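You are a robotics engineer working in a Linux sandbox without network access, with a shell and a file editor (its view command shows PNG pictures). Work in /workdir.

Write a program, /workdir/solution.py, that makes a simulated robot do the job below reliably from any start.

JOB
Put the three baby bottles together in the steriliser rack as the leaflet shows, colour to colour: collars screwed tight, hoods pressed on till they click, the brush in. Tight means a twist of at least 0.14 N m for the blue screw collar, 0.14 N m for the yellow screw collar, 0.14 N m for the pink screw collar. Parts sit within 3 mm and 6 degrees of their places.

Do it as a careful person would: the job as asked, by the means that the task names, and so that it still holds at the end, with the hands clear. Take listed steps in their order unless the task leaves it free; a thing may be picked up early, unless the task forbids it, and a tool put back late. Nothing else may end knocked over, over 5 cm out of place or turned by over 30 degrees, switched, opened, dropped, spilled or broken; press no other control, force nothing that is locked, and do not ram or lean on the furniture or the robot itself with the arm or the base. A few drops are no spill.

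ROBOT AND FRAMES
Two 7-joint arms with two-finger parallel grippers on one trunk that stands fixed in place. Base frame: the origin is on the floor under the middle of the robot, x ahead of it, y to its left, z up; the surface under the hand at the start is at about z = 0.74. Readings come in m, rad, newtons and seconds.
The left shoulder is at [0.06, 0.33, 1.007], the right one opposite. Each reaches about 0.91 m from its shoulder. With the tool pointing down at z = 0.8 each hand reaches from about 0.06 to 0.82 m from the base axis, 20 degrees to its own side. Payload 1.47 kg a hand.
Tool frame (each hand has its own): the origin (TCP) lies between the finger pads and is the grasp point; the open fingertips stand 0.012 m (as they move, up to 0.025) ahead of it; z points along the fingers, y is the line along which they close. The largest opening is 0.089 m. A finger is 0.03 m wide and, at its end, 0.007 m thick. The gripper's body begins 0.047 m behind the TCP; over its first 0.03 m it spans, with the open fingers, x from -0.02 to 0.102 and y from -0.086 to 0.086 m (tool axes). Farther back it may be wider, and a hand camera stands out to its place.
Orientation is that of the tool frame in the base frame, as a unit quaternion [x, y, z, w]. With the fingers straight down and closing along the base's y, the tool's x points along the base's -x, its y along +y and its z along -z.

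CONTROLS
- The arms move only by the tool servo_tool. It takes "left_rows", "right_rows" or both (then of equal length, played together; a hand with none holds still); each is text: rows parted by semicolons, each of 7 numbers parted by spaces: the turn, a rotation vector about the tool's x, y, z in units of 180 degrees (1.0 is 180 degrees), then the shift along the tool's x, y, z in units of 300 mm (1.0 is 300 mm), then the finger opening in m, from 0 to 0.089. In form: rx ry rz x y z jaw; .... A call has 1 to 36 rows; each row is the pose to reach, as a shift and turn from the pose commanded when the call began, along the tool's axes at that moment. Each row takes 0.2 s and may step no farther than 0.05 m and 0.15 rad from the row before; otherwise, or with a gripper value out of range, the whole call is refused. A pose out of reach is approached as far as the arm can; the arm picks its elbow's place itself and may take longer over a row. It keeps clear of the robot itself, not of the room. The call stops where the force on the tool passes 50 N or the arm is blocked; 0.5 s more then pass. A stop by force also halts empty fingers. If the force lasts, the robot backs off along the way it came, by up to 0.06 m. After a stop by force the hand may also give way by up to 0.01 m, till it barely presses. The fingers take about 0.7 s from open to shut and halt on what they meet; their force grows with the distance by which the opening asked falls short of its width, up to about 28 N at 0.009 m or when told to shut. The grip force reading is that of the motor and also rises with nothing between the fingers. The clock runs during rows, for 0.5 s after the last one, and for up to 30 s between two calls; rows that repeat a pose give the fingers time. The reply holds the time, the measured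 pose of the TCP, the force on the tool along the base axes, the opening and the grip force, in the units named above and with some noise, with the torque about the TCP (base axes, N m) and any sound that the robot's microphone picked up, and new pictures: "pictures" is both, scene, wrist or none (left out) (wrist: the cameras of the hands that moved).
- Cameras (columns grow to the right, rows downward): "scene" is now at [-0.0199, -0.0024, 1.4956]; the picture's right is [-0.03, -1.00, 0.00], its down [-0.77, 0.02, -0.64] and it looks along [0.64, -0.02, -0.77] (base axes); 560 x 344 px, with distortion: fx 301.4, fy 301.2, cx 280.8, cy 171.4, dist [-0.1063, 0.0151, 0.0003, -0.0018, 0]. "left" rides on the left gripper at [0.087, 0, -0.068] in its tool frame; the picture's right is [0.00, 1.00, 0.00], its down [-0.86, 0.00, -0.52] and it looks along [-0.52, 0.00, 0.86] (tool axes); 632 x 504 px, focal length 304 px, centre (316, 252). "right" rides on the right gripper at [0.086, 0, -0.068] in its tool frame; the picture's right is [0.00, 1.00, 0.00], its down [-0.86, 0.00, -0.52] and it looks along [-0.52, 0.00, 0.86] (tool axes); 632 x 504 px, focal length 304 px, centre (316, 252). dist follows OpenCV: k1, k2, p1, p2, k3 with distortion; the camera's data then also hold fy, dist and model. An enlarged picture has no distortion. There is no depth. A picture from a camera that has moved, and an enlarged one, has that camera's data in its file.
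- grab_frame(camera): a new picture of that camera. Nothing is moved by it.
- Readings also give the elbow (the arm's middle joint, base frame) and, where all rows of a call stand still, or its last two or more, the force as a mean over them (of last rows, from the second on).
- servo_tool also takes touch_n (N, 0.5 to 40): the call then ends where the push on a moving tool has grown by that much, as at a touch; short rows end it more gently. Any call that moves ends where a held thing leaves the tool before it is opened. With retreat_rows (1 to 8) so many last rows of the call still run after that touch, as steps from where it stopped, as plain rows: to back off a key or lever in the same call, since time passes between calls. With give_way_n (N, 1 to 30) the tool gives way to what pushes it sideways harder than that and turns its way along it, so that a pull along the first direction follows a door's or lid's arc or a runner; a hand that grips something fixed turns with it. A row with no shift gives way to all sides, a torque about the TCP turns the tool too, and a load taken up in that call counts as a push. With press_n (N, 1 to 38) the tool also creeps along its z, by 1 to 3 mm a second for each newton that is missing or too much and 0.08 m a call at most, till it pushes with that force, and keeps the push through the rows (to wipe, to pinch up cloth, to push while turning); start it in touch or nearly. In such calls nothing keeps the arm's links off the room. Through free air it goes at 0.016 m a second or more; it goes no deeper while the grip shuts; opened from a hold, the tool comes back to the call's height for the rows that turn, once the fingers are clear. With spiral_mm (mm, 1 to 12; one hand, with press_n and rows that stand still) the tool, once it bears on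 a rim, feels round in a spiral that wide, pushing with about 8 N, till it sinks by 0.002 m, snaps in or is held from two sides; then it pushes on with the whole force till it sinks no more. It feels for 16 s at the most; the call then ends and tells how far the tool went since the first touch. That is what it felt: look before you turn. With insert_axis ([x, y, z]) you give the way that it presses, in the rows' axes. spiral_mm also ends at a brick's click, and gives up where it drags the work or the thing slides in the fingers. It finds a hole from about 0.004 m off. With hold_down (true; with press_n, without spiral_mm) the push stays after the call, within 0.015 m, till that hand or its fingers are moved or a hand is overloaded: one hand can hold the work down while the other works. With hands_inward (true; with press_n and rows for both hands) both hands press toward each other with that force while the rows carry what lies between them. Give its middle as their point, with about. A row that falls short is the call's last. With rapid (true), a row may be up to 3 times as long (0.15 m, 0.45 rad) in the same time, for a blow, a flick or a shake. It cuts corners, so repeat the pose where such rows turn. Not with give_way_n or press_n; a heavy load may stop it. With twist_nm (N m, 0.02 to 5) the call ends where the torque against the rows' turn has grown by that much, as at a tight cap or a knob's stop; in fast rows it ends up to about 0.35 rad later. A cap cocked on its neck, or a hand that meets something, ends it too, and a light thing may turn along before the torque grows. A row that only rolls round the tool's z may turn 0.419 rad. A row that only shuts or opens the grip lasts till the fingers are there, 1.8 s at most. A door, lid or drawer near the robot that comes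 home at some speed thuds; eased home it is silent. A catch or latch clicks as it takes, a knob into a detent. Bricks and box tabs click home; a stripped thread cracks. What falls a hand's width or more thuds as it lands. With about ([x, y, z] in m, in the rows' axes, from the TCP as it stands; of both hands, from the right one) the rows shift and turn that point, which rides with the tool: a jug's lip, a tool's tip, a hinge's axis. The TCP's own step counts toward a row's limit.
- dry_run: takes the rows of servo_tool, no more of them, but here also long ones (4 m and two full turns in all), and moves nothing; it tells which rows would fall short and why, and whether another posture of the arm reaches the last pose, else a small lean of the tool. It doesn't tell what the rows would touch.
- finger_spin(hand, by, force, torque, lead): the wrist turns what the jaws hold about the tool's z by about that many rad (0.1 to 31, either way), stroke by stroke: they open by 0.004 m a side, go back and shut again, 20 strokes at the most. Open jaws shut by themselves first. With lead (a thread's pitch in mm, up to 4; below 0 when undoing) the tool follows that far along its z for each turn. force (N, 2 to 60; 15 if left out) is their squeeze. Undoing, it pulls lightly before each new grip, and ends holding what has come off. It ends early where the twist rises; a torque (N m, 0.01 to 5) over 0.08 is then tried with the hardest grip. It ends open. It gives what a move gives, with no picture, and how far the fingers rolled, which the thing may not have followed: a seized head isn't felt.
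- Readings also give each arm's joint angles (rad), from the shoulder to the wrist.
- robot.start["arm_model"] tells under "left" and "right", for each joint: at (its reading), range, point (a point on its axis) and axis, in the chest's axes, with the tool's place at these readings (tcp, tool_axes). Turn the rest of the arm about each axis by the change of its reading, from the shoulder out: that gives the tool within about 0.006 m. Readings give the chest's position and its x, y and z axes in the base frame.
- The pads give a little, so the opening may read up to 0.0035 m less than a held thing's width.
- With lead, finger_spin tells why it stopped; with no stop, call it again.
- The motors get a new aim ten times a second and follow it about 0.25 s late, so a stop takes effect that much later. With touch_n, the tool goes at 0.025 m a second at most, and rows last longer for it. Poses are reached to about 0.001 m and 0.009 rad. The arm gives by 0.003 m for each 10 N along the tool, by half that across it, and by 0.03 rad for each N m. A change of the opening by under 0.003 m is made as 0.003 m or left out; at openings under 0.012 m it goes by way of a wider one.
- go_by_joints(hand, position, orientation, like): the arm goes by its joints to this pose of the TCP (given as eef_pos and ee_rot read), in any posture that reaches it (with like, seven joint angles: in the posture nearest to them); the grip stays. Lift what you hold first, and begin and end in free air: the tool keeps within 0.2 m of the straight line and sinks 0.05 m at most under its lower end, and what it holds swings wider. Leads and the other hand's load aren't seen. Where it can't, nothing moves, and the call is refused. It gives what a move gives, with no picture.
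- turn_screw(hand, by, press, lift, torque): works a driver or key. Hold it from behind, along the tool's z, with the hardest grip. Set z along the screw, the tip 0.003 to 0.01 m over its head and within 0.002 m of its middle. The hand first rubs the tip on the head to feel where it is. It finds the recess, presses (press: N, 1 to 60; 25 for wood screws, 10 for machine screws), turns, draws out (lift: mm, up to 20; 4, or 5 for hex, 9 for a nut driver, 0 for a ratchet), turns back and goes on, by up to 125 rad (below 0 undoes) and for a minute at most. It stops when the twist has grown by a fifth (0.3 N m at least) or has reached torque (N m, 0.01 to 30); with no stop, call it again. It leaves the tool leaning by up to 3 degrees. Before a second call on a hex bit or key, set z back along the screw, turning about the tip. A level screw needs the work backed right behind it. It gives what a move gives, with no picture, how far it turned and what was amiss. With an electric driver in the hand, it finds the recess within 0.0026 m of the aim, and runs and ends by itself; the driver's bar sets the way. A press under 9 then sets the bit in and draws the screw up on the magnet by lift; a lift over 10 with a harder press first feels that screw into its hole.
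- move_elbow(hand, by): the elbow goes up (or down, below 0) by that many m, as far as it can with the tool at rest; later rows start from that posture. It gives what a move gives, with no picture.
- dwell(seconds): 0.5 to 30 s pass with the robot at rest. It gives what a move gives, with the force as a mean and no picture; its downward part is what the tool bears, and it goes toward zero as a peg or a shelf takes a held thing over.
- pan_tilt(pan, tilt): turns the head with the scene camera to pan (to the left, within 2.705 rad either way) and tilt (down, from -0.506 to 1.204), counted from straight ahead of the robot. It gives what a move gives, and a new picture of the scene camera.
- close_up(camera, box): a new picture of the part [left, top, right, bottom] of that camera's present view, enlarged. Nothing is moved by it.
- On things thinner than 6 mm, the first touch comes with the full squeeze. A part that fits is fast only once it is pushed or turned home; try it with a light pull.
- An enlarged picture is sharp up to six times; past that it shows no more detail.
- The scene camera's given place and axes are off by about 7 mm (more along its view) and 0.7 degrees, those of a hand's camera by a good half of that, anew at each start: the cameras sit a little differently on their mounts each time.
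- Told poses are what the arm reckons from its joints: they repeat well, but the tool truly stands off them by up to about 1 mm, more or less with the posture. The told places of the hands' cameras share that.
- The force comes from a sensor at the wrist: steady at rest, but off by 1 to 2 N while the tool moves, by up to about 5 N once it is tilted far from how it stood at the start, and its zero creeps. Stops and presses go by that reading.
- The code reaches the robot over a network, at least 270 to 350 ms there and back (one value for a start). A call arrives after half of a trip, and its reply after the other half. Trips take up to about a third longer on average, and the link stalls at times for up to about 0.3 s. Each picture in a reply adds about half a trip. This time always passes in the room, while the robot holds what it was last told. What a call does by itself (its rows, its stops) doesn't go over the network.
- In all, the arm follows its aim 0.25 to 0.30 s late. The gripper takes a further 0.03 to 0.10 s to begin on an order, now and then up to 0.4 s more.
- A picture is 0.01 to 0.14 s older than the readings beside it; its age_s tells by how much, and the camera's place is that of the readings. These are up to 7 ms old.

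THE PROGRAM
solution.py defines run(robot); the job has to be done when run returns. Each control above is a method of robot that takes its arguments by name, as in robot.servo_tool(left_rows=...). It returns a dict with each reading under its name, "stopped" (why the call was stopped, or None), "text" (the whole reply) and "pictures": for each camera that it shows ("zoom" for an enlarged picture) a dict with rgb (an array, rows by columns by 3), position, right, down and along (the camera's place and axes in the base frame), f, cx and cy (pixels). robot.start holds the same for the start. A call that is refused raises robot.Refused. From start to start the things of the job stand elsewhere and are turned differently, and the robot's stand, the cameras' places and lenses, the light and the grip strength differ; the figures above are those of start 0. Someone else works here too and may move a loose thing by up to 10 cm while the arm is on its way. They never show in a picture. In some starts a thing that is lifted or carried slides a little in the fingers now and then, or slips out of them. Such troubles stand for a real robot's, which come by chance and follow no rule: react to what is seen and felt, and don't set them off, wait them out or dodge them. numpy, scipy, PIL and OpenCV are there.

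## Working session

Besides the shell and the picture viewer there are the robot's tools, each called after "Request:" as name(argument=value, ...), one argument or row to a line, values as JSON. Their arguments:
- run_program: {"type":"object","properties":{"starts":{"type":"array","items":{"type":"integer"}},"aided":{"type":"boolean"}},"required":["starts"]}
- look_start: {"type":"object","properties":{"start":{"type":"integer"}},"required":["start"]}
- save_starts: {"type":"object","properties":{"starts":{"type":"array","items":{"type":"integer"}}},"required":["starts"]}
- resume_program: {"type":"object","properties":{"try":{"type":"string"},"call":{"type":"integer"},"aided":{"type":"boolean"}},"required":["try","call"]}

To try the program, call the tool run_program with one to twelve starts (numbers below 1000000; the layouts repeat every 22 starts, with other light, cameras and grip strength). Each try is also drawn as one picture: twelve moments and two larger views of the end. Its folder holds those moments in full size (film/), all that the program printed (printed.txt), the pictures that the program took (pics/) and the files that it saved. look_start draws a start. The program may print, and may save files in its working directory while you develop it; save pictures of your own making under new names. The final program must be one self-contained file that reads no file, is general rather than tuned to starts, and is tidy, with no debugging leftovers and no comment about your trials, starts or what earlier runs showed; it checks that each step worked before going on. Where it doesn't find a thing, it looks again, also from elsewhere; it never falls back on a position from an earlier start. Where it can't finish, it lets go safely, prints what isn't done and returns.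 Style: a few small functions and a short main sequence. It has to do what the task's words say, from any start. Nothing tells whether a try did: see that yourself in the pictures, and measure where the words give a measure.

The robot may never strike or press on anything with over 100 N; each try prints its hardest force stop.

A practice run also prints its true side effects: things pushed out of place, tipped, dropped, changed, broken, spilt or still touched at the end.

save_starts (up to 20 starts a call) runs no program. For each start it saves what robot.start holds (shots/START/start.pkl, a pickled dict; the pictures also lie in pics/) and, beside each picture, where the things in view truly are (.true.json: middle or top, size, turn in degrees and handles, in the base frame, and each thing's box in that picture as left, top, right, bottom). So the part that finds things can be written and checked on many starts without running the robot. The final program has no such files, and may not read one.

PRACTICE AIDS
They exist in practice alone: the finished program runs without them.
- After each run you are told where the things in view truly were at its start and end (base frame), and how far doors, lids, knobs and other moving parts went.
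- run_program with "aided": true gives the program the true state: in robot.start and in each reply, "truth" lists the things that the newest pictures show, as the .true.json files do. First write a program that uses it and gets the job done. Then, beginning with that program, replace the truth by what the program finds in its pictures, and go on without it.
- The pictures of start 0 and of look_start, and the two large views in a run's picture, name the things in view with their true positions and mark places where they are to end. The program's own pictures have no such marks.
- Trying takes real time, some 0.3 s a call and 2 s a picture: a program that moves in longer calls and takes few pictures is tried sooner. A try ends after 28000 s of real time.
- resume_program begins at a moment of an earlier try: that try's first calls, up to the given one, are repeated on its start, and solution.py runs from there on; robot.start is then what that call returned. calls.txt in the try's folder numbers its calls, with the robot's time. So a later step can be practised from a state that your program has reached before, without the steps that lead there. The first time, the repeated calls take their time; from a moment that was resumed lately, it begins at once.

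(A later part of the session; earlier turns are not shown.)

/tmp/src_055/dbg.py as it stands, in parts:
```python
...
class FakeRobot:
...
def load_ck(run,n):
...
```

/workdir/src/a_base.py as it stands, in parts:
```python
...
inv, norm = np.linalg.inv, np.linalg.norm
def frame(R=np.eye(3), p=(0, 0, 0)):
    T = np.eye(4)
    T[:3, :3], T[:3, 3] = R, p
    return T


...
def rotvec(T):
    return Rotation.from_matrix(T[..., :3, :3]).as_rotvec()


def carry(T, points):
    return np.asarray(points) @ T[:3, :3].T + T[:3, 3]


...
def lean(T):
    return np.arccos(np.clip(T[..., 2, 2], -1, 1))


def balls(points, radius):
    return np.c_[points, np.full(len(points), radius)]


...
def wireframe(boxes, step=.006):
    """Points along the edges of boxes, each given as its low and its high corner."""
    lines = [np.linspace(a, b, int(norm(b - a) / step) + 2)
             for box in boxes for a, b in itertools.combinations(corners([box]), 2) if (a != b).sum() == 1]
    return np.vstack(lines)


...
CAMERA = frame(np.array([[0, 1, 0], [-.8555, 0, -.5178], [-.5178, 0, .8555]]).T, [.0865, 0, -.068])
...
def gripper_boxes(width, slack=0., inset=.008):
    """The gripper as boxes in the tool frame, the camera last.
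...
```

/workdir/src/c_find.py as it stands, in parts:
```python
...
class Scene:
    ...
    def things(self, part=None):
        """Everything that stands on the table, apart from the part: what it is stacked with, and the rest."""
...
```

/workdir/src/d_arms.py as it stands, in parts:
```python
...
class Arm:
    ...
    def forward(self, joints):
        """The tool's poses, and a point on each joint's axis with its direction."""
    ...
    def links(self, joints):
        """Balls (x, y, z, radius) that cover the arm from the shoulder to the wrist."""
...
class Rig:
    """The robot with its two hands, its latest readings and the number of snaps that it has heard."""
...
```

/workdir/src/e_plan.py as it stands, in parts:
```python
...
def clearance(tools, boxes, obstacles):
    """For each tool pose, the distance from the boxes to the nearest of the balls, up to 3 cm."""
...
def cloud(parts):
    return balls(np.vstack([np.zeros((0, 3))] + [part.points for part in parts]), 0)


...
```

```bash
cd /workdir; awk '/^#/{n=substr($1,2)+0} n>=274&&n<=297' runs/056_start89/trace.txt | grep "^#\|fit\|==\|TROU" | sed -E "s/ t=[0-9.]+ real=[0-9]+//; s/ +/ /g; s/, /,/g; s/'//g; s/servo //; s/ q=\[[^]]*\]//; s/(l|r)[a-z]*_rows: /\1/" | cut -c1-150; grep "== \|TROUBLE" runs/056_start89/trace.txt | sed 's/ t=.*//' | tr -s ' ' | tr '\n' ';'; src/py <<'E'
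import glob
for f in sorted(glob.glob('/workdir/runs/056_start89/v/0*.pkl')):
    n=int(f.split('/')[-1][:4])
    if n in (214,229,232,266,276,307,310,407,422,456,470,477) or 205<n<235:
        tr=pickle.load(open(f,'rb'))[5] or []
        print(n,[(t['name'].split()[-1],np.round(t['centre'],4).tolist(),t.get('tilt'),t.get('turn')) for t in tr if abs(t['centre'][0]-.544)<.01 and abs(t['centre'][1]-.052)<.01 and 'bottle'!=t['name'].split()[-1]])
E
```

```text
#274 {pictures: wrist,l2} p=[0.5409,0.0537,1.012] F=[-0.1,0.1,0.4] M=[-0.02,-0.01,0.01] w=0.0626 g=0.0 
 fit285 yellow collar n=1 was=0.79 score=0.87 d=[0.4 0.1 1.6] rot=0.0 err=[ 0.2 -0.1 1.6] tilt 0.0/0
#275 {pictures: wrist,l3,touch_n: 6} p=[0.5424,0.0531,0.9381] F=[-0.4,-0.2,-0.2] M=[0.03,-0.06,0.01] w=0.0626 g=0.0 
 fit286 yellow collar n=2 was=0.80 score=0.84 d=[-0.2 -0.1 -1. ] rot=0.0 err=[ 0. -0.2 0.6] tilt 0.0/0
#276 {l2,touch_n: 6} p=[0.5424,0.0533,0.8923] F=[-0.4,-0.1,0.4] M=[0.0,-0.06,0.02] w=0.0626 g=0.0 
#277 {l1} p=[0.5424,0.0533,0.8924] F=[-0.2,-0.3,0.5] M=[0.04,-0.02,0.01] w=0.0527 g=27.7 
#278 {l15,twist_nm: 0.08} p=[0.5425,0.053,0.8916] F=[-0.2,-0.1,0.0] M=[-0.01,-0.03,0.02] w=0.0527 g=27.6 
#279 {l1} p=[0.5424,0.0529,0.8917] F=[-0.3,-0.3,0.1] M=[0.03,-0.04,0.01] w=0.0619 g=0.0 
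#280 {l13} p=[0.5426,0.0527,0.8919] F=[0.0,0.2,0.5] M=[-0.04,0.0,0.01] w=0.0619 g=0.1 
#281 {l1} p=[0.5427,0.0531,0.8918] F=[0.1,-0.2,0.0] M=[0.04,0.03,0.01] w=0.0524 g=27.5 
#282 {l15,twist_nm: 0.08} p=[0.5424,0.0528,0.8909] F=[-0.7,-0.5,0.1] M=[0.03,-0.1,0.02] w=0.0524 g=28.1 
#283 {l1} p=[0.5425,0.0527,0.8909] F=[-0.8,-0.1,0.3] M=[0.01,-0.11,0.01] w=0.0615 g=0.0 
#284 {l13} p=[0.5429,0.053,0.8906] F=[0.1,-0.5,0.2] M=[0.06,-0.01,0.01] w=0.0615 g=0.0 
#285 {l1} p=[0.5426,0.0532,0.8906] F=[-0.5,-0.4,0.1] M=[0.05,-0.08,0.01] w=0.0527 g=27.7 
#286 {l15,twist_nm: 0.08} p=[0.5425,0.0531,0.8897] F=[-0.4,-0.6,0.3] M=[0.08,-0.05,0.01] w=0.0527 g=27.9 
#287 {l1} p=[0.5428,0.0532,0.8904] F=[1.2,0.2,1.3] M=[0.0,0.01,0.0] w=0.0615 g=0.0 
#288 {l13} p=[0.5425,0.0526,0.8894] F=[-0.4,-0.4,0.0] M=[0.05,-0.04,0.01] w=0.0619 g=0.0 
#289 {l1} p=[0.5422,0.0526,0.8897] F=[-0.4,-0.3,0.2] M=[0.04,-0.05,0.02] w=0.0527 g=27.9 
#290 {l15,twist_nm: 0.08} p=[0.5422,0.0529,0.8889] F=[0.0,-0.1,0.1] M=[0.04,-0.05,-0.01] w=0.0527 g=27.9 stopped in row 15 (left hand): the torque gre
#291 {l1} p=[0.5423,0.0528,0.8889] F=[0.2,0.0,0.2] M=[-0.03,0.02,0.09] w=0.0527 g=28.2 
#292 {l1} p=[0.5424,0.0529,0.8889] F=[1.0,-0.7,0.2] M=[0.04,0.08,0.22] w=0.0527 g=27.8 
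#293 {l1} p=[0.5425,0.0527,0.889] F=[0.6,-0.5,0.3] M=[-0.01,0.17,0.22] w=0.0527 g=27.9 
#294 {l1} p=[0.5427,0.0528,0.8895] F=[1.3,-0.3,1.2] M=[0.02,0.01,0.01] w=0.0619 g=0.0 
#295 {l13} p=[0.5423,0.0527,0.8892] F=[-0.2,-0.2,0.2] M=[0.02,-0.04,0.02] w=0.0619 g=0.0 
#296 {l1} p=[0.5425,0.0523,0.8894] F=[0.1,-0.5,0.3] M=[0.05,0.0,0.01] w=0.0524 g=27.1 
#297 {l15,twist_nm: 0.08} p=[0.5425,0.0532,0.8886] F=[0.1,0.0,0.1] M=[0.12,0.01,-0.06] w=0.0524 g=27.7 stopped in row 15 (left hand): the torque grew 
 == brush socket #6; == bottle yellow #22; == bottle pink #37; == bottle blue #53; == vent yellow #68; == vent pink #90; == vent blue #113; == teat yellow #135; == teat pink #149; TROUBLE the part does not sit in its place; == teat blue #170; == teat pink #184; TROUBLE the part does not sit in its place; == teat pink #209; == collar yellow #223; == collar pink #237; == collar blue #251; == screwing yellow #266; == screwing pink #310; == screwing blue #356; == hood yellow #407; == hood pink #422; == hood blue #437; == pressing yellow #450; == pressing pink #456; == pressing blue #462;206 [('tube', [0.543, 0.053, 0.851], 0, None), ('teat', [0.543, 0.053, 0.897], 0, None)]
206 [('tube', [0.543, 0.053, 0.851], 0, None), ('teat', [0.543, 0.053, 0.897], 0, None)]
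207 [('tube', [0.543, 0.053, 0.851], 0, None), ('teat', [0.543, 0.053, 0.897], 0, None)]
207 [('tube', [0.543, 0.053, 0.851], 0, None), ('teat', [0.543, 0.053, 0.897], 0, None)]
208 [('tube', [0.543, 0.053, 0.851], 0, None), ('teat', [0.543, 0.053, 0.897], 0, None)]
208 [('tube', [0.543, 0.053, 0.851], 0, None), ('teat', [0.543, 0.053, 0.897], 0, None)]
209 [('tube', [0.543, 0.053, 0.851], 0, None), ('teat', [0.543, 0.053, 0.897], 0, None)]
209 [('tube', [0.543, 0.053, 0.851], 0, None), ('teat', [0.543, 0.053, 0.897], 0, None)]
212 [('tube', [0.543, 0.053, 0.851], 0, None), ('teat', [0.543, 0.053, 0.897], 0, None)]
213 [('tube', [0.543, 0.053, 0.851], 0, None), ('teat', [0.543, 0.053, 0.897], 0, None)]
216 [('tube', [0.543, 0.053, 0.851], 0, None), ('teat', [0.543, 0.053, 0.897], 0, None)]
218 [('tube', [0.543, 0.053, 0.851], 0, None), ('teat', [0.543, 0.053, 0.897], 0, None)]
219 [('tube', [0.543, 0.053, 0.851], 0, None), ('teat', [0.543, 0.053, 0.897], 0, None)]
223 [('tube', [0.543, 0.053, 0.851], 0, None), ('teat', [0.543, 0.053, 0.897], 0, None)]
225 [('tube', [0.543, 0.053, 0.851], 0, None), ('teat', [0.543, 0.053, 0.897], 0, None)]
226 [('tube', [0.543, 0.053, 0.851], 0, None), ('teat', [0.543, 0.053, 0.897], 0, None)]
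229 [('tube', [0.543, 0.053, 0.851], 0, None), ('teat', [0.543, 0.053, 0.897], 0, None)]
232 [('tube', [0.543, 0.053, 0.851], 0, None), ('teat', [0.543, 0.053, 0.897], 0, None)]
233 [('tube', [0.543, 0.053, 0.851], 0, None), ('teat', [0.543, 0.053, 0.897], 0, None), ('collar', [0.542, 0.053, 0.944], 1, None)]
266 [('tube', [0.542, 0.053, 0.851], 0, None), ('teat', [0.542, 0.053, 0.897], 0, None), ('collar', [0.542, 0.053, 0.88], 0, None)]
307 [('tube', [0.542, 0.052, 0.852], 1, None), ('teat', [0.543, 0.052, 0.897], 1, None), ('collar', [0.543, 0.052, 0.875], 1, None)]
422 [('tube', [0.542, 0.053, 0.851], 0, None), ('teat', [0.542, 0.053, 0.897], 0, None), ('collar', [0.542, 0.053, 0.875], 0, None), ('hood', [0.543, 0.053, 0.906], 0, None)]
456 [('tube', [0.543, 0.053, 0.851], 0, None), ('teat', [0.543, 0.053, 0.897], 0, None), ('collar', [0.543, 0.053, 0.875], 0, None), ('hood', [0.543, 0.053, 0.905], 0, None)]
470 [('tube', [0.543, 0.053, 0.851], 0, None), ('teat', [0.543, 0.053, 0.897], 0, None), ('collar', [0.544, 0.052, 0.875], 0, None), ('hood', [0.544, 0.052, 0.905], 0, None)]
470 [('tube', [0.543, 0.053, 0.851], 0, None), ('teat', [0.543, 0.053, 0.897], 0, None), ('collar', [0.544, 0.052, 0.875], 0, None), ('hood', [0.544, 0.052, 0.905], 0, None)]
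```

```bash
cd /workdir; awk '/^#/{n=substr($1,2)+0} (n>=266&&n<=273)||(n>=286&&n<=306)||(n>=339&&n<=353)' runs/056_start89/trace.txt | grep "^#\|way" | sed -E "s/ real=[0-9]+//; s/ +/ /g; s/, /,/g; s/'//g; s/servo //; s/(l|r)[a-z]*_rows: /\1/; s/ w=[0-9.]+ g=[0-9.]+//; s/stopped in (row [0-9]+).*/\1/" | cut -c1-190
```

```text
#266 t=774.7 {pictures: wrist,l7} p=[0.5391,0.1495,1.015] F=[-0.5,-0.6,0.1] M=[0.07,-0.07,0.01] q=[0.31,0.08,0.05,1.81,0.01,1.21,-0.28] 
 way left cost=1.2 w=0.052 slant=0 tilt=0 p=[0.5418 0.0528 0.8918] q=[ 0.56 0.36 -0.05 1.8 0.02 0.99 1.3 ]
#267 t=782.8 go_by {hand: left} p=[0.3012,0.4614,1.0598] F=[-0.2,-0.2,0.0] M=[0.01,-0.03,0.02] q=[-0.48,-0.7,-0.02,2.38,-0.01,1.47,-0.49] 
#268 t=785.9 go_by {hand: right} p=[0.4605,0.0526,0.9224] F=[0.3,0.4,0.1] M=[-0.01,0.03,-0.03] q=[0.98,0.18,0.04,2.26,-1.66,0.88,-0.81] 
#269 t=787.2 {pictures: wrist,r2} p=[0.4607,0.0526,0.8972] F=[-0.2,0.2,0.4] M=[0.0,0.04,-0.02] q=[0.98,0.23,0.04,2.26,-1.72,0.89,-0.74] 
#270 t=791.1 {pictures: wrist,r3,touch_n: 6} p=[0.4907,0.052,0.8404] F=[-0.1,0.5,-0.1] M=[-0.02,-0.01,-0.04] q=[0.94,0.41,0.02,2.17,-1.85,0.87,-0.6] 
#271 t=794.7 {r2,touch_n: 6} p=[0.5479,0.0531,0.8225] F=[-0.3,0.2,0.2] M=[0.0,0.01,-0.02] q=[0.87,0.54,-0.02,2.02,-1.93,0.8,-0.6] 
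#272 t=796.5 {r1} p=[0.5475,0.0527,0.8223] F=[-0.4,0.1,0.1] M=[0.01,-0.01,-0.01] q=[0.87,0.54,-0.02,2.02,-1.93,0.8,-0.6] 
#273 t=799.7 go_by {hand: left} p=[0.5427,0.0519,1.0117] F=[-0.5,-0.4,0.3] M=[0.04,-0.08,0.01] q=[0.52,0.28,-0.0,1.56,0.0,1.3,1.3] 
#286 t=837.1 {l15,twist_nm: 0.08} p=[0.5425,0.0531,0.8897] F=[-0.4,-0.6,0.3] M=[0.08,-0.05,0.01] q=[0.28,0.37,0.27,1.8,-0.12,0.98,-0.44] 
#287 t=838.4 {l1} p=[0.5428,0.0532,0.8904] F=[1.2,0.2,1.3] M=[0.0,0.01,0.0] q=[0.28,0.37,0.27,1.81,-0.12,0.98,-0.44] 
#288 t=841.9 {l13} p=[0.5425,0.0526,0.8894] F=[-0.4,-0.4,0.0] M=[0.05,-0.04,0.01] q=[0.51,0.36,0.01,1.8,-0.01,0.98,1.32] 
#289 t=843.7 {l1} p=[0.5422,0.0526,0.8897] F=[-0.4,-0.3,0.2] M=[0.04,-0.05,0.02] q=[0.51,0.36,0.01,1.8,-0.01,0.98,1.32] 
#290 t=848.3 {l15,twist_nm: 0.08} p=[0.5422,0.0529,0.8889] F=[0.0,-0.1,0.1] M=[0.04,-0.05,-0.01] q=[0.3,0.37,0.25,1.8,-0.11,0.98,-0.26] row 15
#291 t=849.3 {l1} p=[0.5423,0.0528,0.8889] F=[0.2,0.0,0.2] M=[-0.03,0.02,0.09] q=[0.29,0.37,0.26,1.8,-0.11,0.99,-0.33] 
#292 t=850.4 {l1} p=[0.5424,0.0529,0.8889] F=[1.0,-0.7,0.2] M=[0.04,0.08,0.22] q=[0.28,0.38,0.27,1.8,-0.12,0.99,-0.39] 
#293 t=851.5 {l1} p=[0.5425,0.0527,0.889] F=[0.6,-0.5,0.3] M=[-0.01,0.17,0.22] q=[0.28,0.38,0.28,1.79,-0.12,0.99,-0.45] 
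#294 t=852.8 {l1} p=[0.5427,0.0528,0.8895] F=[1.3,-0.3,1.2] M=[0.02,0.01,0.01] q=[0.28,0.38,0.28,1.79,-0.12,0.99,-0.46] 
#295 t=856.2 {l13} p=[0.5423,0.0527,0.8892] F=[-0.2,-0.2,0.2] M=[0.02,-0.04,0.02] q=[0.5,0.36,0.02,1.8,-0.0,0.98,1.31] 
#296 t=858.0 {l1} p=[0.5425,0.0523,0.8894] F=[0.1,-0.5,0.3] M=[0.05,0.0,0.01] q=[0.5,0.36,0.02,1.8,-0.0,0.98,1.31] 
#297 t=862.3 {l15,twist_nm: 0.08} p=[0.5425,0.0532,0.8886] F=[0.1,0.0,0.1] M=[0.12,0.01,-0.06] q=[0.29,0.38,0.26,1.79,-0.11,0.99,-0.33] row 15
#298 t=863.4 {l1} p=[0.5425,0.0533,0.8886] F=[0.4,-0.4,0.2] M=[0.03,0.05,0.2] q=[0.28,0.38,0.27,1.79,-0.11,0.99,-0.39] 
#299 t=864.4 {l1} p=[0.5426,0.0532,0.8886] F=[0.1,-0.2,0.1] M=[0.03,-0.03,0.18] q=[0.27,0.38,0.28,1.79,-0.12,1.0,-0.45] 
#300 t=865.7 {l1} p=[0.5429,0.0531,0.8891] F=[1.0,-0.2,1.3] M=[0.0,-0.04,0.01] q=[0.27,0.38,0.28,1.79,-0.12,1.0,-0.46] 
#301 t=869.1 {l13} p=[0.5421,0.0519,0.8884] F=[-0.5,-0.3,0.1] M=[0.03,-0.08,0.0] q=[0.51,0.36,0.02,1.8,-0.01,0.98,1.32] 
#302 t=870.9 {l1} p=[0.5421,0.0524,0.8885] F=[0.0,-2.3,0.0] M=[0.01,-0.07,0.03] q=[0.5,0.36,0.02,1.8,-0.0,0.98,1.32] 
#303 t=875.1 {l15,twist_nm: 0.08} p=[0.5421,0.0522,0.8879] F=[-0.3,0.4,-0.2] M=[0.0,-0.04,-0.02] q=[0.3,0.38,0.24,1.8,-0.1,0.98,-0.19] row 15
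#304 t=876.2 {l1} p=[0.5422,0.0528,0.8879] F=[0.1,-0.3,-0.1] M=[0.0,0.01,0.17] q=[0.3,0.38,0.25,1.8,-0.11,0.99,-0.24] 
#305 t=877.2 {l1} p=[0.5423,0.0529,0.8879] F=[0.2,-0.5,0.1] M=[0.06,0.04,0.28] q=[0.29,0.38,0.26,1.79,-0.11,0.99,-0.31] 
#306 t=878.5 {l1} p=[0.5428,0.0525,0.8887] F=[1.4,-0.7,1.5] M=[0.01,-0.03,0.03] q=[0.29,0.37,0.26,1.8,-0.12,0.98,-0.32] 
#339 t=970.6 {r15,twist_nm: 0.08} p=[0.5415,-0.0421,0.8871] F=[-2.0,2.5,-0.1] M=[-0.06,0.11,0.02] q=[0.72,0.39,-0.2,1.78,0.09,0.99,1.0] 
#340 t=971.8 {r1} p=[0.5426,-0.0431,0.8869] F=[0.3,0.1,0.0] M=[0.0,0.04,-0.01] q=[0.71,0.39,-0.2,1.78,0.09,0.99,1.0] 
#341 t=975.3 {r13} p=[0.5423,-0.0423,0.8867] F=[0.3,0.3,-0.2] M=[-0.05,0.03,-0.02] q=[0.5,0.38,0.04,1.78,-0.02,0.98,-0.76] 
#342 t=977.1 {r1} p=[0.5422,-0.0421,0.8867] F=[0.3,0.3,-0.1] M=[-0.03,0.01,-0.01] q=[0.5,0.38,0.04,1.78,-0.02,0.98,-0.76] 
#343 t=982.1 {r15,twist_nm: 0.08} p=[0.5423,-0.0416,0.8859] F=[0.3,0.3,-0.3] M=[-0.03,0.08,0.0] q=[0.71,0.39,-0.2,1.77,0.09,0.99,1.0] 
#344 t=983.4 {r1} p=[0.5421,-0.0417,0.8859] F=[0.2,0.1,-0.2] M=[-0.02,0.03,-0.01] q=[0.72,0.39,-0.2,1.78,0.09,0.98,1.0] 
#345 t=986.8 {r13} p=[0.5419,-0.0416,0.8856] F=[0.2,0.1,-0.3] M=[0.0,0.03,-0.01] q=[0.5,0.38,0.05,1.78,-0.03,0.97,-0.76] 
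#346 t=988.6 {r1} p=[0.5423,-0.0418,0.8859] F=[0.2,0.0,-0.2] M=[0.0,0.02,-0.01] q=[0.5,0.38,0.05,1.78,-0.03,0.98,-0.76] 
#347 t=992.0 {r15,twist_nm: 0.08} p=[0.5422,-0.0422,0.8853] F=[0.8,0.3,-0.3] M=[-0.09,0.05,-0.11] q=[0.63,0.39,-0.1,1.78,0.04,0.98,0.35] row 11
#348 t=993.0 {r1} p=[0.5423,-0.0421,0.8853] F=[0.7,0.4,-0.3] M=[-0.05,0.04,0.12] q=[0.64,0.39,-0.11,1.78,0.04,0.98,0.42] 
#349 t=994.1 {r1} p=[0.5423,-0.0422,0.8853] F=[0.4,0.0,-0.2] M=[0.02,0.04,0.17] q=[0.64,0.39,-0.12,1.77,0.05,0.99,0.48] 
#350 t=995.1 {r1} p=[0.5423,-0.0422,0.8852] F=[0.7,-0.1,-0.1] M=[-0.01,0.06,0.2] q=[0.65,0.39,-0.13,1.77,0.05,0.99,0.55] 
#351 t=996.1 {r1} p=[0.5423,-0.0422,0.8852] F=[0.6,0.0,-0.2] M=[-0.03,0.07,0.21] q=[0.66,0.39,-0.14,1.77,0.06,0.99,0.61] 
#352 t=997.4 {r1} p=[0.5423,-0.0422,0.8852] F=[0.3,0.2,-0.2] M=[-0.02,0.04,-0.02] q=[0.66,0.39,-0.14,1.77,0.06,0.99,0.62] 
#353 t=999.6 {pictures: wrist,r7} p=[0.5425,-0.042,1.0058] F=[0.1,0.0,-0.3] M=[0.01,0.0,-0.01] q=[0.65,0.3,-0.13,1.55,0.04,1.3,0.63] 
```

```bash
cd /workdir; cat > dev/screws.py <<'E'
import glob,re,os
rig=Rig(FakeRobot(0)); H={'left':rig.hands[0],'right':rig.hands[1]}
ALL=[]
for d in RUNS:
    cur=None; out=[]
    for l in open(d+'/trace.txt'):
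        if l.startswith('    == '):
            cur=dict(name=l.split()[2],tot=0,last=None,stops=[],Fopen=0,M=0,n=0) if 'screwing' in l else None
            if cur: out.append(cur)
        elif cur is not None and 'way ' in l: cur['hand']=l.split()[1]
        elif cur is not None and l.startswith('#') and cur.get('hand') and cur['hand']+'_rows' in l:
            q=np.array(eval(re.search(r'q=(\[.*?\])',l)[1])); T=H[cur['hand']].forward(q[None])[0][0]
            g=float(re.search(r' g=(\S+)',l)[1]); F=np.array(eval(re.search(r'F=(\[.*?\])',l)[1])); M=eval(re.search(r'M=(\[.*?\])',l)[1])
            if g>15:
                if cur['last'] is not None: a=rotvec(inv(cur['last'])@T)[2]; cur['tot']+=a; cur['in']+=a
                else: cur['in']=0; cur['n']+=1
                cur['last']=T; cur['M']=M[2]
                if 'torque grew' in l: cur['stops'].append(f"{cur['n']}:{np.degrees(cur['in']):.0f}")
            else:
                if cur['last'] is not None: cur['Fopen']=max(cur['Fopen'],norm(F-cur['F0']))
                else: cur['F0']=F
                cur['last']=None
    out=[c for c in out if c['n']]
    ALL+=[np.degrees(c['tot']) for c in out]
    print(os.path.basename(d),int(d.split('start')[1])%22,' | '.join(f"{c['name'][0]} {np.degrees(c['tot']):.0f} M{c['M']:.2f} F{c['Fopen']:.1f} {','.join(c['stops'])}" for c in out))
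print(np.percentile(ALL,[0,1,2,5,25,50,75,100]))
E
(echo "import glob;RUNS=sorted(glob.glob('/workdir/runs/04[567]*')+glob.glob('/workdir/runs/05[56]*'))"; cat dev/screws.py)|src/py
```

```text
045_start12 12 y 701 M0.23 F0.8 7:58 | p 1026 M0.22 F2.1 6:37,6:79,9:26,10:39,10:66 | b 712 M0.21 F0.8 7:68 | p 25 M1.03 F0.4 1:20
045_start23 1 y 697 M0.22 F0.5 7:54,7:65 | p 705 M0.23 F0.5 7:61 | b 717 M0.23 F0.5 7:71
045_start24 2 y 703 M0.25 F0.3 7:58 | p 699 M0.27 F0.5 7:52,7:65 | b 701 M0.21 F0.5 7:55
045_start25 3 y 695 M0.22 F0.4 7:49 | p 701 M0.23 F0.5 7:57 | b 697 M0.24 F0.6 7:51
045_start26 4 y 701 M0.21 F0.7 7:57 | p 696 M0.21 F0.5 7:63 | b 700 M0.26 F0.8 7:54,7:67
045_start27 5 y 694 M0.21 F0.6 7:54 | p 705 M0.23 F0.7 7:60 | b 700 M0.22 F0.8 7:53
045_start30 8 y 698 M0.22 F0.7 7:63 | p 690 M0.13 F5.3 7:56 | b 697 M0.21 F0.7 7:56
045_start32 10 y 699 M0.21 F0.4 7:54 | p 702 M0.26 F0.5 7:55 | b 706 M0.21 F0.4 7:59
046_start28 6 y 701 M0.23 F1.0 7:57,7:68 | p 703 M0.25 F0.6 7:55,7:69 | b 707 M0.21 F0.6 7:60
046_start29 7 y 698 M0.25 F0.5 7:58 | p 698 M0.20 F0.7 7:52 | b 52 M-0.05 F0.7  | b 703 M0.23 F0.4 7:61
046_start31 9 y 706 M0.24 F0.6 7:56 | p 707 M0.19 F0.7 7:63 | b 712 M0.25 F0.7 7:60,7:79
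046_start33 11 y 700 M0.23 F0.8 7:54 | p 701 M0.23 F0.6 7:57 | b 710 M0.23 F0.7 7:78
046_start34 12 y 723 M0.63 F0.9 7:70,7:87 | p 704 M0.23 F1.0 7:58,7:72 | b 707 M0.24 F0.7 7:59
046_start36 14 y 693 M0.25 F0.4 7:52 | p 698 M0.21 F0.5 7:58 | b 702 M0.27 F0.5 7:59,7:69
046_start38 16 y -24 M0.00 F0.4  | p 703 M0.26 F0.8 7:58,7:71 | b 700 M0.20 F0.4 7:53 | y 715 M0.24 F0.3 7:73
046_start39 17 y 700 M0.23 F0.7 7:54 | p 705 M0.40 F0.7 7:55,7:73 | b 738 M0.58 F0.5 7:60,7:80,7:104,8:0
046_start40 18 y 704 M0.24 F0.4 7:60 | p 699 M0.21 F0.5 7:57 | b 702 M0.19 F0.6 7:59
046_start42 20 y 725 M0.67 F0.5 7:56,7:73,7:93 | p 707 M0.25 F0.6 7:61 | b 707 M0.25 F0.9 7:61
046_start43 21 y 699 M0.22 F1.0 7:58 | p 705 M0.22 F0.6 7:60 | b 699 M0.21 F0.9 7:59
046_start44 0 
047_start45 1 y 702 M0.25 F0.4 7:55 | p 721 M0.86 F0.3 7:70,7:88 | b 699 M0.21 F0.4 7:55
047_start46 2 y 703 M0.24 F1.0 7:60 | p 695 M0.21 F0.8 7:57 | b 696 M0.26 F0.6 7:53
047_start50 6 y 703 M0.27 F0.8 7:67 | p 704 M0.26 F0.9 7:59 | b 699 M0.23 F0.5 7:57
047_start53 9 y 723 M1.03 F0.2 7:70,7:87 | p 705 M0.22 F0.7 7:64 | b 705 M0.24 F0.9 7:60
047_start54 10 y 701 M0.26 F0.9 7:56 | p 700 M0.23 F0.5 7:57 | b 702 M0.22 F0.6 7:61
047_start55 11 y 721 M0.86 F0.4 7:63,7:83 | p 720 M0.48 F0.7 7:60,7:82 | b 707 M0.25 F0.6 7:61
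047_start56 12 y 697 M0.21 F0.8 7:57 | p 715 M0.46 F0.9 7:64,7:84 | b 707 M0.69 F0.8 7:55
047_start57 13 y -89 M0.01 F0.4  | p 702 M0.23 F0.8 7:55 | b 696 M0.23 F0.7 7:55 | y 701 M0.22 F0.7 7:66
047_start58 14 y 700 M0.23 F0.5 7:59 | p 706 M0.24 F0.4 7:62 | b 700 M0.23 F0.8 7:55
047_start60 16 y -21 M-0.02 F0.3  | p 708 M0.22 F0.4 7:61,7:72 | b 712 M0.27 F0.5 7:68 | y 698 M0.25 F0.3 7:56
047_start62 18 y 699 M0.22 F1.1 7:58 | p 713 M0.51 F0.6 7:61,7:77 | b 710 M0.22 F0.9 7:68
047_start66 0 y 708 M0.23 F0.7 7:60,7:76 | p 702 M0.23 F0.8 7:55,7:69 | b 701 M0.21 F0.5 7:56
055_start69 3 y 701 M0.22 F0.7 7:59 | p 704 M0.23 F0.4 7:65 | b 703 M0.25 F0.5 7:56
055_start70 4 y 703 M0.23 F0.4 7:57 | p 693 M0.20 F0.5 7:52 | b 702 M0.24 F0.4 7:55,7:68
055_start71 5 y 700 M0.21 F0.5 7:59 | p 699 M0.21 F0.7 7:60 | b 705 M0.23 F0.5 7:61Traceback (most recent call last):
  File "/tmp/run_13722.py", line 1637, in <module>
    if cur['last'] is not None: cur['Fopen']=max(cur['Fopen'],norm(F-cur['F0']))
                                                                     ~~~^^^^^^
KeyError: 'F0'
```

```bash
cd /workdir; sed -i "s/cur=dict(name/cur=dict(F0=0,name/" dev/screws.py; (echo "import glob;RUNS=sorted(glob.glob('/workdir/runs/05[56]*'))"; cat dev/screws.py)|src/py; a=$(grep "== screwing pink" runs/045_start30/trace.txt | head -1 | sed 's/.*#//; s/ .*//'); awk -v a=$a '/^#/{n=substr($1,2)+0} n>=a+22&&n<=a+42' runs/045_start30/trace.txt | grep "^#" | sed -E "s/ t=[0-9.]+ real=[0-9]+//; s/ +/ /g; s/, /,/g; s/'//g; s/servo //; s/(l|r)[a-z]*_rows: /\1/; s/ w=[0-9.]+//; s/stopped in (row [0-9]+).*/\1/" | cut -c1-190
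```

```text
055_start69 3 y 701 M0.22 F0.7 7:59 | p 704 M0.23 F0.4 7:65 | b 703 M0.25 F0.5 7:56
055_start70 4 y 703 M0.23 F0.4 7:57 | p 693 M0.20 F0.5 7:52 | b 702 M0.24 F0.4 7:55,7:68
055_start71 5 y 700 M0.21 F0.5 7:59 | p 699 M0.21 F0.7 7:60 | b 705 M0.23 F0.5 7:61
055_start73 7 y 707 M0.21 F0.5 7:62 | p 699 M0.21 F0.6 7:67 | b 67 M0.01 F0.8  | b 708 M0.19 F0.5 7:63
055_start74 8 y 705 M0.24 F0.6 7:58 | p 699 M0.25 F0.7 7:50,7:64 | b 705 M0.22 F1.2 7:64
055_start79 13 y -103 M0.00 F0.2  | p 700 M0.24 F0.8 7:55 | b 696 M0.24 F0.6 7:50 | y 699 M0.23 F0.6 7:59
055_start81 15 y -51 M0.02 F0.4  | p 697 M0.22 F0.5 7:54 | b 715 M0.54 F0.5 7:61,7:83 | y 704 M0.24 F0.6 7:63
055_start83 17 y 705 M0.23 F0.8 7:60 | p 698 M0.22 F0.4 7:56 | b 714 M1.10 F0.8 7:66,7:79
055_start85 19 
055_start86 20 y 699 M0.21 F0.9 7:58 | p 699 M0.23 F0.6 7:58 | b 708 M0.23 F0.5 7:59
055_start87 21 y 718 M0.24 F0.6 7:67,7:85 | p 711 M0.24 F0.7 7:61,7:78 | b 708 M0.25 F0.7 7:61,7:75
055_start88 0 y 704 M0.21 F1.2 7:56 | p 700 M0.26 F0.6 7:54,7:68 | b 700 M0.22 F0.9 7:56
056_start100 12 y 708 M0.24 F0.5 7:59 | p 703 M0.21 F0.6 7:64 | b 709 M0.23 F0.5 7:59
056_start102 14 y 710 M0.36 F0.6 7:57,7:76 | p 704 M0.23 F0.8 7:60 | b 703 M0.23 F0.5 7:55,7:68
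056_start104 16 y -20 M0.00 F0.3  | p 703 M0.23 F0.8 7:57,7:69 | b 701 M0.22 F0.5 7:57 | y 704 M0.22 F0.8 7:58
056_start106 18 y 704 M0.23 F0.5 7:59 | p 703 M0.22 F0.5 7:60 | b 706 M0.24 F0.5 7:75
056_start107 19 y 706 M0.23 F0.4 7:61 | p 706 M0.26 F0.4 7:59 | b 707 M0.23 F0.4 7:61
056_start85 19 y 703 M0.24 F0.5 7:56 | p 701 M0.25 F0.5 7:55 | b 702 M0.25 F0.5 7:57
056_start89 1 y 625 M0.28 F2.4 4:95,5:98,6:90 | p 712 M0.21 F0.6 7:66 | b 700 M0.23 F2.4 4:101,5:97,6:93,7:63
056_start90 2 y 707 M0.23 F0.5 7:60 | p 699 M0.21 F0.5 7:55 | b 701 M0.25 F0.8 7:56
056_start94 6 y 705 M0.22 F0.5 7:62 | p 701 M0.21 F0.7 7:57 | b 706 M0.25 F0.3 7:62
056_start97 9 y 699 M0.23 F0.5 7:54 | p 701 M0.23 F0.5 7:62 | b 710 M0.24 F0.6 7:64,7:78
056_start98 10 y 703 M0.23 F0.6 7:59,7:71 | p 702 M0.22 F0.5 7:57 | b 708 M0.23 F0.6 7:61
056_start99 11 y 710 M0.25 F0.5 7:63 | p 702 M0.28 F0.5 7:58 | b 700 M0.23 F0.4 7:57
[-103.3541  -65.8734  -37.3125  401.5034  699.9247  702.9102  706.3759  718.2627]
#267 {r1} p=[0.5922,-0.0911,0.889] F=[0.6,0.4,-0.2] M=[-0.05,0.08,-0.01] g=0.0 q=[0.67,0.47,-0.3,1.66,0.15,1.04,0.86] 
#268 {r13} p=[0.5936,-0.0903,0.8904] F=[0.4,0.3,0.0] M=[-0.04,0.06,-0.01] g=0.0 q=[0.4,0.45,0.02,1.66,-0.01,1.03,-0.88] 
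#269 {r1} p=[0.5936,-0.0901,0.8905] F=[0.4,0.6,0.0] M=[-0.08,0.06,-0.01] g=28.1 q=[0.4,0.45,0.02,1.66,-0.01,1.03,-0.88] 
#270 {r15,twist_nm: 0.08} p=[0.5941,-0.0907,0.8896] F=[0.1,-0.7,0.5] M=[-0.13,0.04,-0.01] g=27.7 q=[0.67,0.47,-0.3,1.66,0.15,1.03,0.85] 
#271 {r1} p=[0.5941,-0.0906,0.8897] F=[0.5,0.7,-0.4] M=[-0.09,0.07,-0.01] g=0.1 q=[0.66,0.47,-0.3,1.66,0.16,1.03,0.84] 
#272 {r13} p=[0.594,-0.0905,0.89] F=[0.4,0.9,0.5] M=[-0.09,0.04,-0.01] g=0.0 q=[0.4,0.46,0.02,1.66,-0.01,1.03,-0.87] 
#273 {r1} p=[0.5936,-0.0902,0.8891] F=[1.1,1.2,-0.1] M=[-0.15,0.11,0.0] g=27.9 q=[0.4,0.46,0.02,1.66,-0.01,1.03,-0.88] 
#274 {r15,twist_nm: 0.08} p=[0.594,-0.0906,0.8885] F=[1.6,0.1,0.2] M=[-0.12,0.01,0.0] g=28.1 q=[0.66,0.47,-0.29,1.66,0.15,1.03,0.85] 
#275 {r1} p=[0.5936,-0.0905,0.8886] F=[0.5,0.7,0.0] M=[-0.1,0.08,0.0] g=0.0 q=[0.66,0.47,-0.29,1.67,0.15,1.02,0.85] 
#276 {r13} p=[0.5934,-0.0894,0.8894] F=[2.3,3.4,3.1] M=[-0.07,0.19,-0.09] g=0.2 q=[0.4,0.45,0.03,1.66,-0.01,1.02,-0.88] 
#277 {r1} p=[0.5936,-0.09,0.8892] F=[-0.2,1.0,4.1] M=[0.02,0.16,-0.01] g=27.6 q=[0.4,0.46,0.03,1.66,-0.01,1.03,-0.88] 
#278 {r15,twist_nm: 0.08} p=[0.5935,-0.091,0.8883] F=[0.5,0.1,3.7] M=[-0.12,0.05,0.03] g=28.0 q=[0.65,0.47,-0.28,1.67,0.15,1.02,0.85] 
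#279 {r1} p=[0.5936,-0.0914,0.8881] F=[0.7,0.3,-0.3] M=[-0.05,0.08,0.0] g=0.0 q=[0.65,0.47,-0.28,1.67,0.15,1.02,0.85] 
#280 {r13} p=[0.5939,-0.089,0.8883] F=[3.4,3.7,2.8] M=[-0.07,0.24,-0.11] g=0.0 q=[0.39,0.46,0.04,1.66,-0.02,1.02,-0.87] 
#281 {r1} p=[0.5934,-0.0898,0.8887] F=[0.6,1.7,5.3] M=[-0.04,0.12,-0.02] g=27.7 q=[0.39,0.45,0.04,1.66,-0.02,1.02,-0.87] 
#282 {r15,twist_nm: 0.08} p=[0.5944,-0.0906,0.8884] F=[1.7,1.7,0.6] M=[-0.04,0.08,-0.04] g=27.3 q=[0.5,0.46,-0.1,1.66,0.06,1.02,0.05] row 10
#283 {r1} p=[0.5945,-0.0909,0.8884] F=[0.9,0.9,0.2] M=[-0.05,0.08,0.13] g=27.4 q=[0.51,0.46,-0.11,1.67,0.06,1.02,0.12] 
#284 {r1} p=[0.5945,-0.0909,0.8884] F=[0.5,0.4,-0.1] M=[-0.04,0.09,0.01] g=0.2 q=[0.51,0.46,-0.11,1.66,0.06,1.02,0.12] 
#285 {pictures: wrist,r7} p=[0.5938,-0.0909,1.0084] F=[0.7,0.3,0.2] M=[-0.03,0.1,0.0] g=0.1 q=[0.5,0.38,-0.11,1.43,0.04,1.33,0.13] 
#286 go_by {hand: right} p=[0.3002,-0.4063,1.0599] F=[0.8,0.6,-0.4] M=[-0.07,0.12,0.0] g=0.0 q=[-0.29,-0.79,-0.01,2.42,-0.01,1.51,-0.3] 
#287 {l1} p=[0.5978,-0.0882,0.8225] F=[-0.9,-0.5,0.6] M=[0.01,0.01,0.02] g=0.0 q=[0.94,0.78,-0.06,1.63,-1.51,0.94,-0.84] 
```

```bash
cd /workdir; src/py <<'E'
import re
def state_at(run,n):
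    S={}
    for l in open(f'/workdir/runs/{run}/trace.txt'):
        if l.startswith('#'):
            k=int(l.split()[0][1:])
            if k>n: break
            hs=[h for h in('left','right') if h+'_rows' in l or f"'hand': '{h}'" in l]
            if len(hs)==1: S[hs[0]]=(np.array(eval(re.search(r'p=(\[.*?\])',l)[1])),np.array(eval(re.search(r'q=(\[.*?\])',l)[1])),float(re.search(r' w=(\S+)',l)[1]))
    return S
for run,ck,ns,turner in (('056_start89',266,(283,287,293,294),'left'),('056_start89',356,None,None),('045_start30',None,(272,276,280),'right')):
    if ns is None: continue
    if ck is None: ck=int([l for l in open(f'/workdir/runs/{run}/trace.txt') if '== screwing pink' in l][0].split('#')[1].split()[0])
    sc,rig=load_ck(run,ck); H={h.name:h for h in rig.hands}
    for n in ns:
        S=state_at(run,n); P={}
        for k,(p,q,w) in S.items(): P[k]=frame(H[k].forward(q[None])[0][0][:3,:3],p)
        t,o=turner,H[turner].other.name
        B=gripper_boxes(S[t][2]); Bo=gripper_boxes(S[o][2]); res=[]
        for i,b in enumerate(B):
            for j,bo in enumerate(Bo): res.append((clearance(P[t][None],b[None],balls(carry(P[o],wireframe([bo],.002)),0))[0],i,j))
            res.append((clearance(P[t][None],b[None],H[o].links(S[o][1][None])[0])[0],i,'links'))
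            for th in sc.things()[1]: res.append((clearance(P[t][None],b[None],cloud([th]))[0],i,th.name))
        res=[r for r in sorted(res,key=lambda r:r[0]) if not (r[1] in(0,1,4,5) and 'collar' in str(r[2]) and r[0]<.007)]
        print(run,n,f'holder tilt {180-np.degrees(lean(P[o])):.0f} cam z {(P[o]@CAMERA)[2,3]:.3f}',' '.join(f'{r[0]*1000:.1f}:{r[1]}-{r[2]}' for r in res[:7]))
print(gripper_boxes(.062))
E
```

```text
056_start89 283 holder tilt 64 cam z 0.774 -0.8:2-10 0.2:1-10 1.7:0-10 5.8:0-8 6.2:3-10 8.4:1-9 9.9:0-vent
056_start89 287 holder tilt 64 cam z 0.774 -0.6:2-10 0.7:1-10 2.2:0-10 5.5:0-8 6.4:3-10 8.8:1-9 9.5:0-vent
056_start89 293 holder tilt 64 cam z 0.774 -2.7:2-10 2.5:0-8 3.8:3-10 3.9:1-10 5.7:0-10 5.7:0-vent 5.7:1-vent
056_start89 294 holder tilt 64 cam z 0.774 -1.2:2-10 0.4:1-10 2.0:0-10 4.8:0-8 5.0:3-10 8.2:1-9 9.8:0-6
045_start30 272 holder tilt 64 cam z 0.774 -0.8:6-10 0.4:5-10 1.6:4-10 5.1:4-8 6.3:7-10 8.3:5-9 9.1:4-vent
045_start30 276 holder tilt 64 cam z 0.774 -2.0:6-10 -0.7:5-10 0.7:4-10 4.2:4-8 4.8:7-10 7.5:5-9 9.2:4-9
045_start30 280 holder tilt 64 cam z 0.774 -2.6:6-10 0.2:5-10 1.8:4-10 3.2:4-8 5.0:7-10 8.2:4-2 8.3:5-9
[[[-0.016   0.031  -0.0216]
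  [ 0.016   0.038   0.0204]]

 [[-0.009   0.031  -0.0216]
  [ 0.009   0.044   0.0124]]

 [[-0.017   0.023  -0.05  ]
  [ 0.017   0.05   -0.0176]]

 [[-0.009   0.031  -0.085 ]
  [ 0.009   0.0767 -0.0296]]

 [[-0.016  -0.038  -0.0216]
  [ 0.016  -0.031   0.0204]]

 [[-0.009  -0.044  -0.0216]
  [ 0.009  -0.031   0.0124]]

 [[-0.017  -0.05   -0.05  ]
  [ 0.017  -0.023  -0.0176]]

 [[-0.009  -0.0767 -0.085 ]
  [ 0.009  -0.031  -0.0296]]

 [[-0.024  -0.052  -0.08  ]
  [ 0.024   0.052  -0.047 ]]

 [[-0.037  -0.052  -0.19  ]
  [ 0.037   0.052  -0.08  ]]

 [[-0.056  -0.018  -0.12  ]
  [ 0.      0.018  -0.08  ]]

 [[ 0.03   -0.008  -0.125 ]
  [ 0.075   0.008  -0.088 ]]

 [[ 0.069  -0.015  -0.103 ]
  [ 0.109   0.015  -0.061 ]]]
```

```bash
cd /workdir; ls; wc -l src/*.py; cat src/build
```

```text
dev
fits
leaf.png
m0.png
m1.png
pics
runs
shots
sm
solution.py
src
start0
t2
t3
tr
v.png
v2.png
  227 src/a_base.py
  228 src/b_see.py
  245 src/c_find.py
  205 src/d_arms.py
   79 src/dbg.py
  218 src/e_plan.py
  407 src/f_steps.py
   90 src/spy.py
 1699 total
#!/bin/bash
# build            -> clean solution.py ;  build dev [python lines] -> with the dev harness
cd /workdir; python3 - "$@" <<'P'
import glob,sys
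s='\n\n\n'.join(open(f).read().strip('\n') for f in sorted(glob.glob('src/[a-z]_*.py')))+'\n'
if len(sys.argv)>1: s+='\n'+'\n'.join(sys.argv[2:])+'\n'+open('src/spy.py').read()
compile(s,'solution.py','exec'); open('solution.py','w').write(s); print(s.count('\n'),'lines')
P
```

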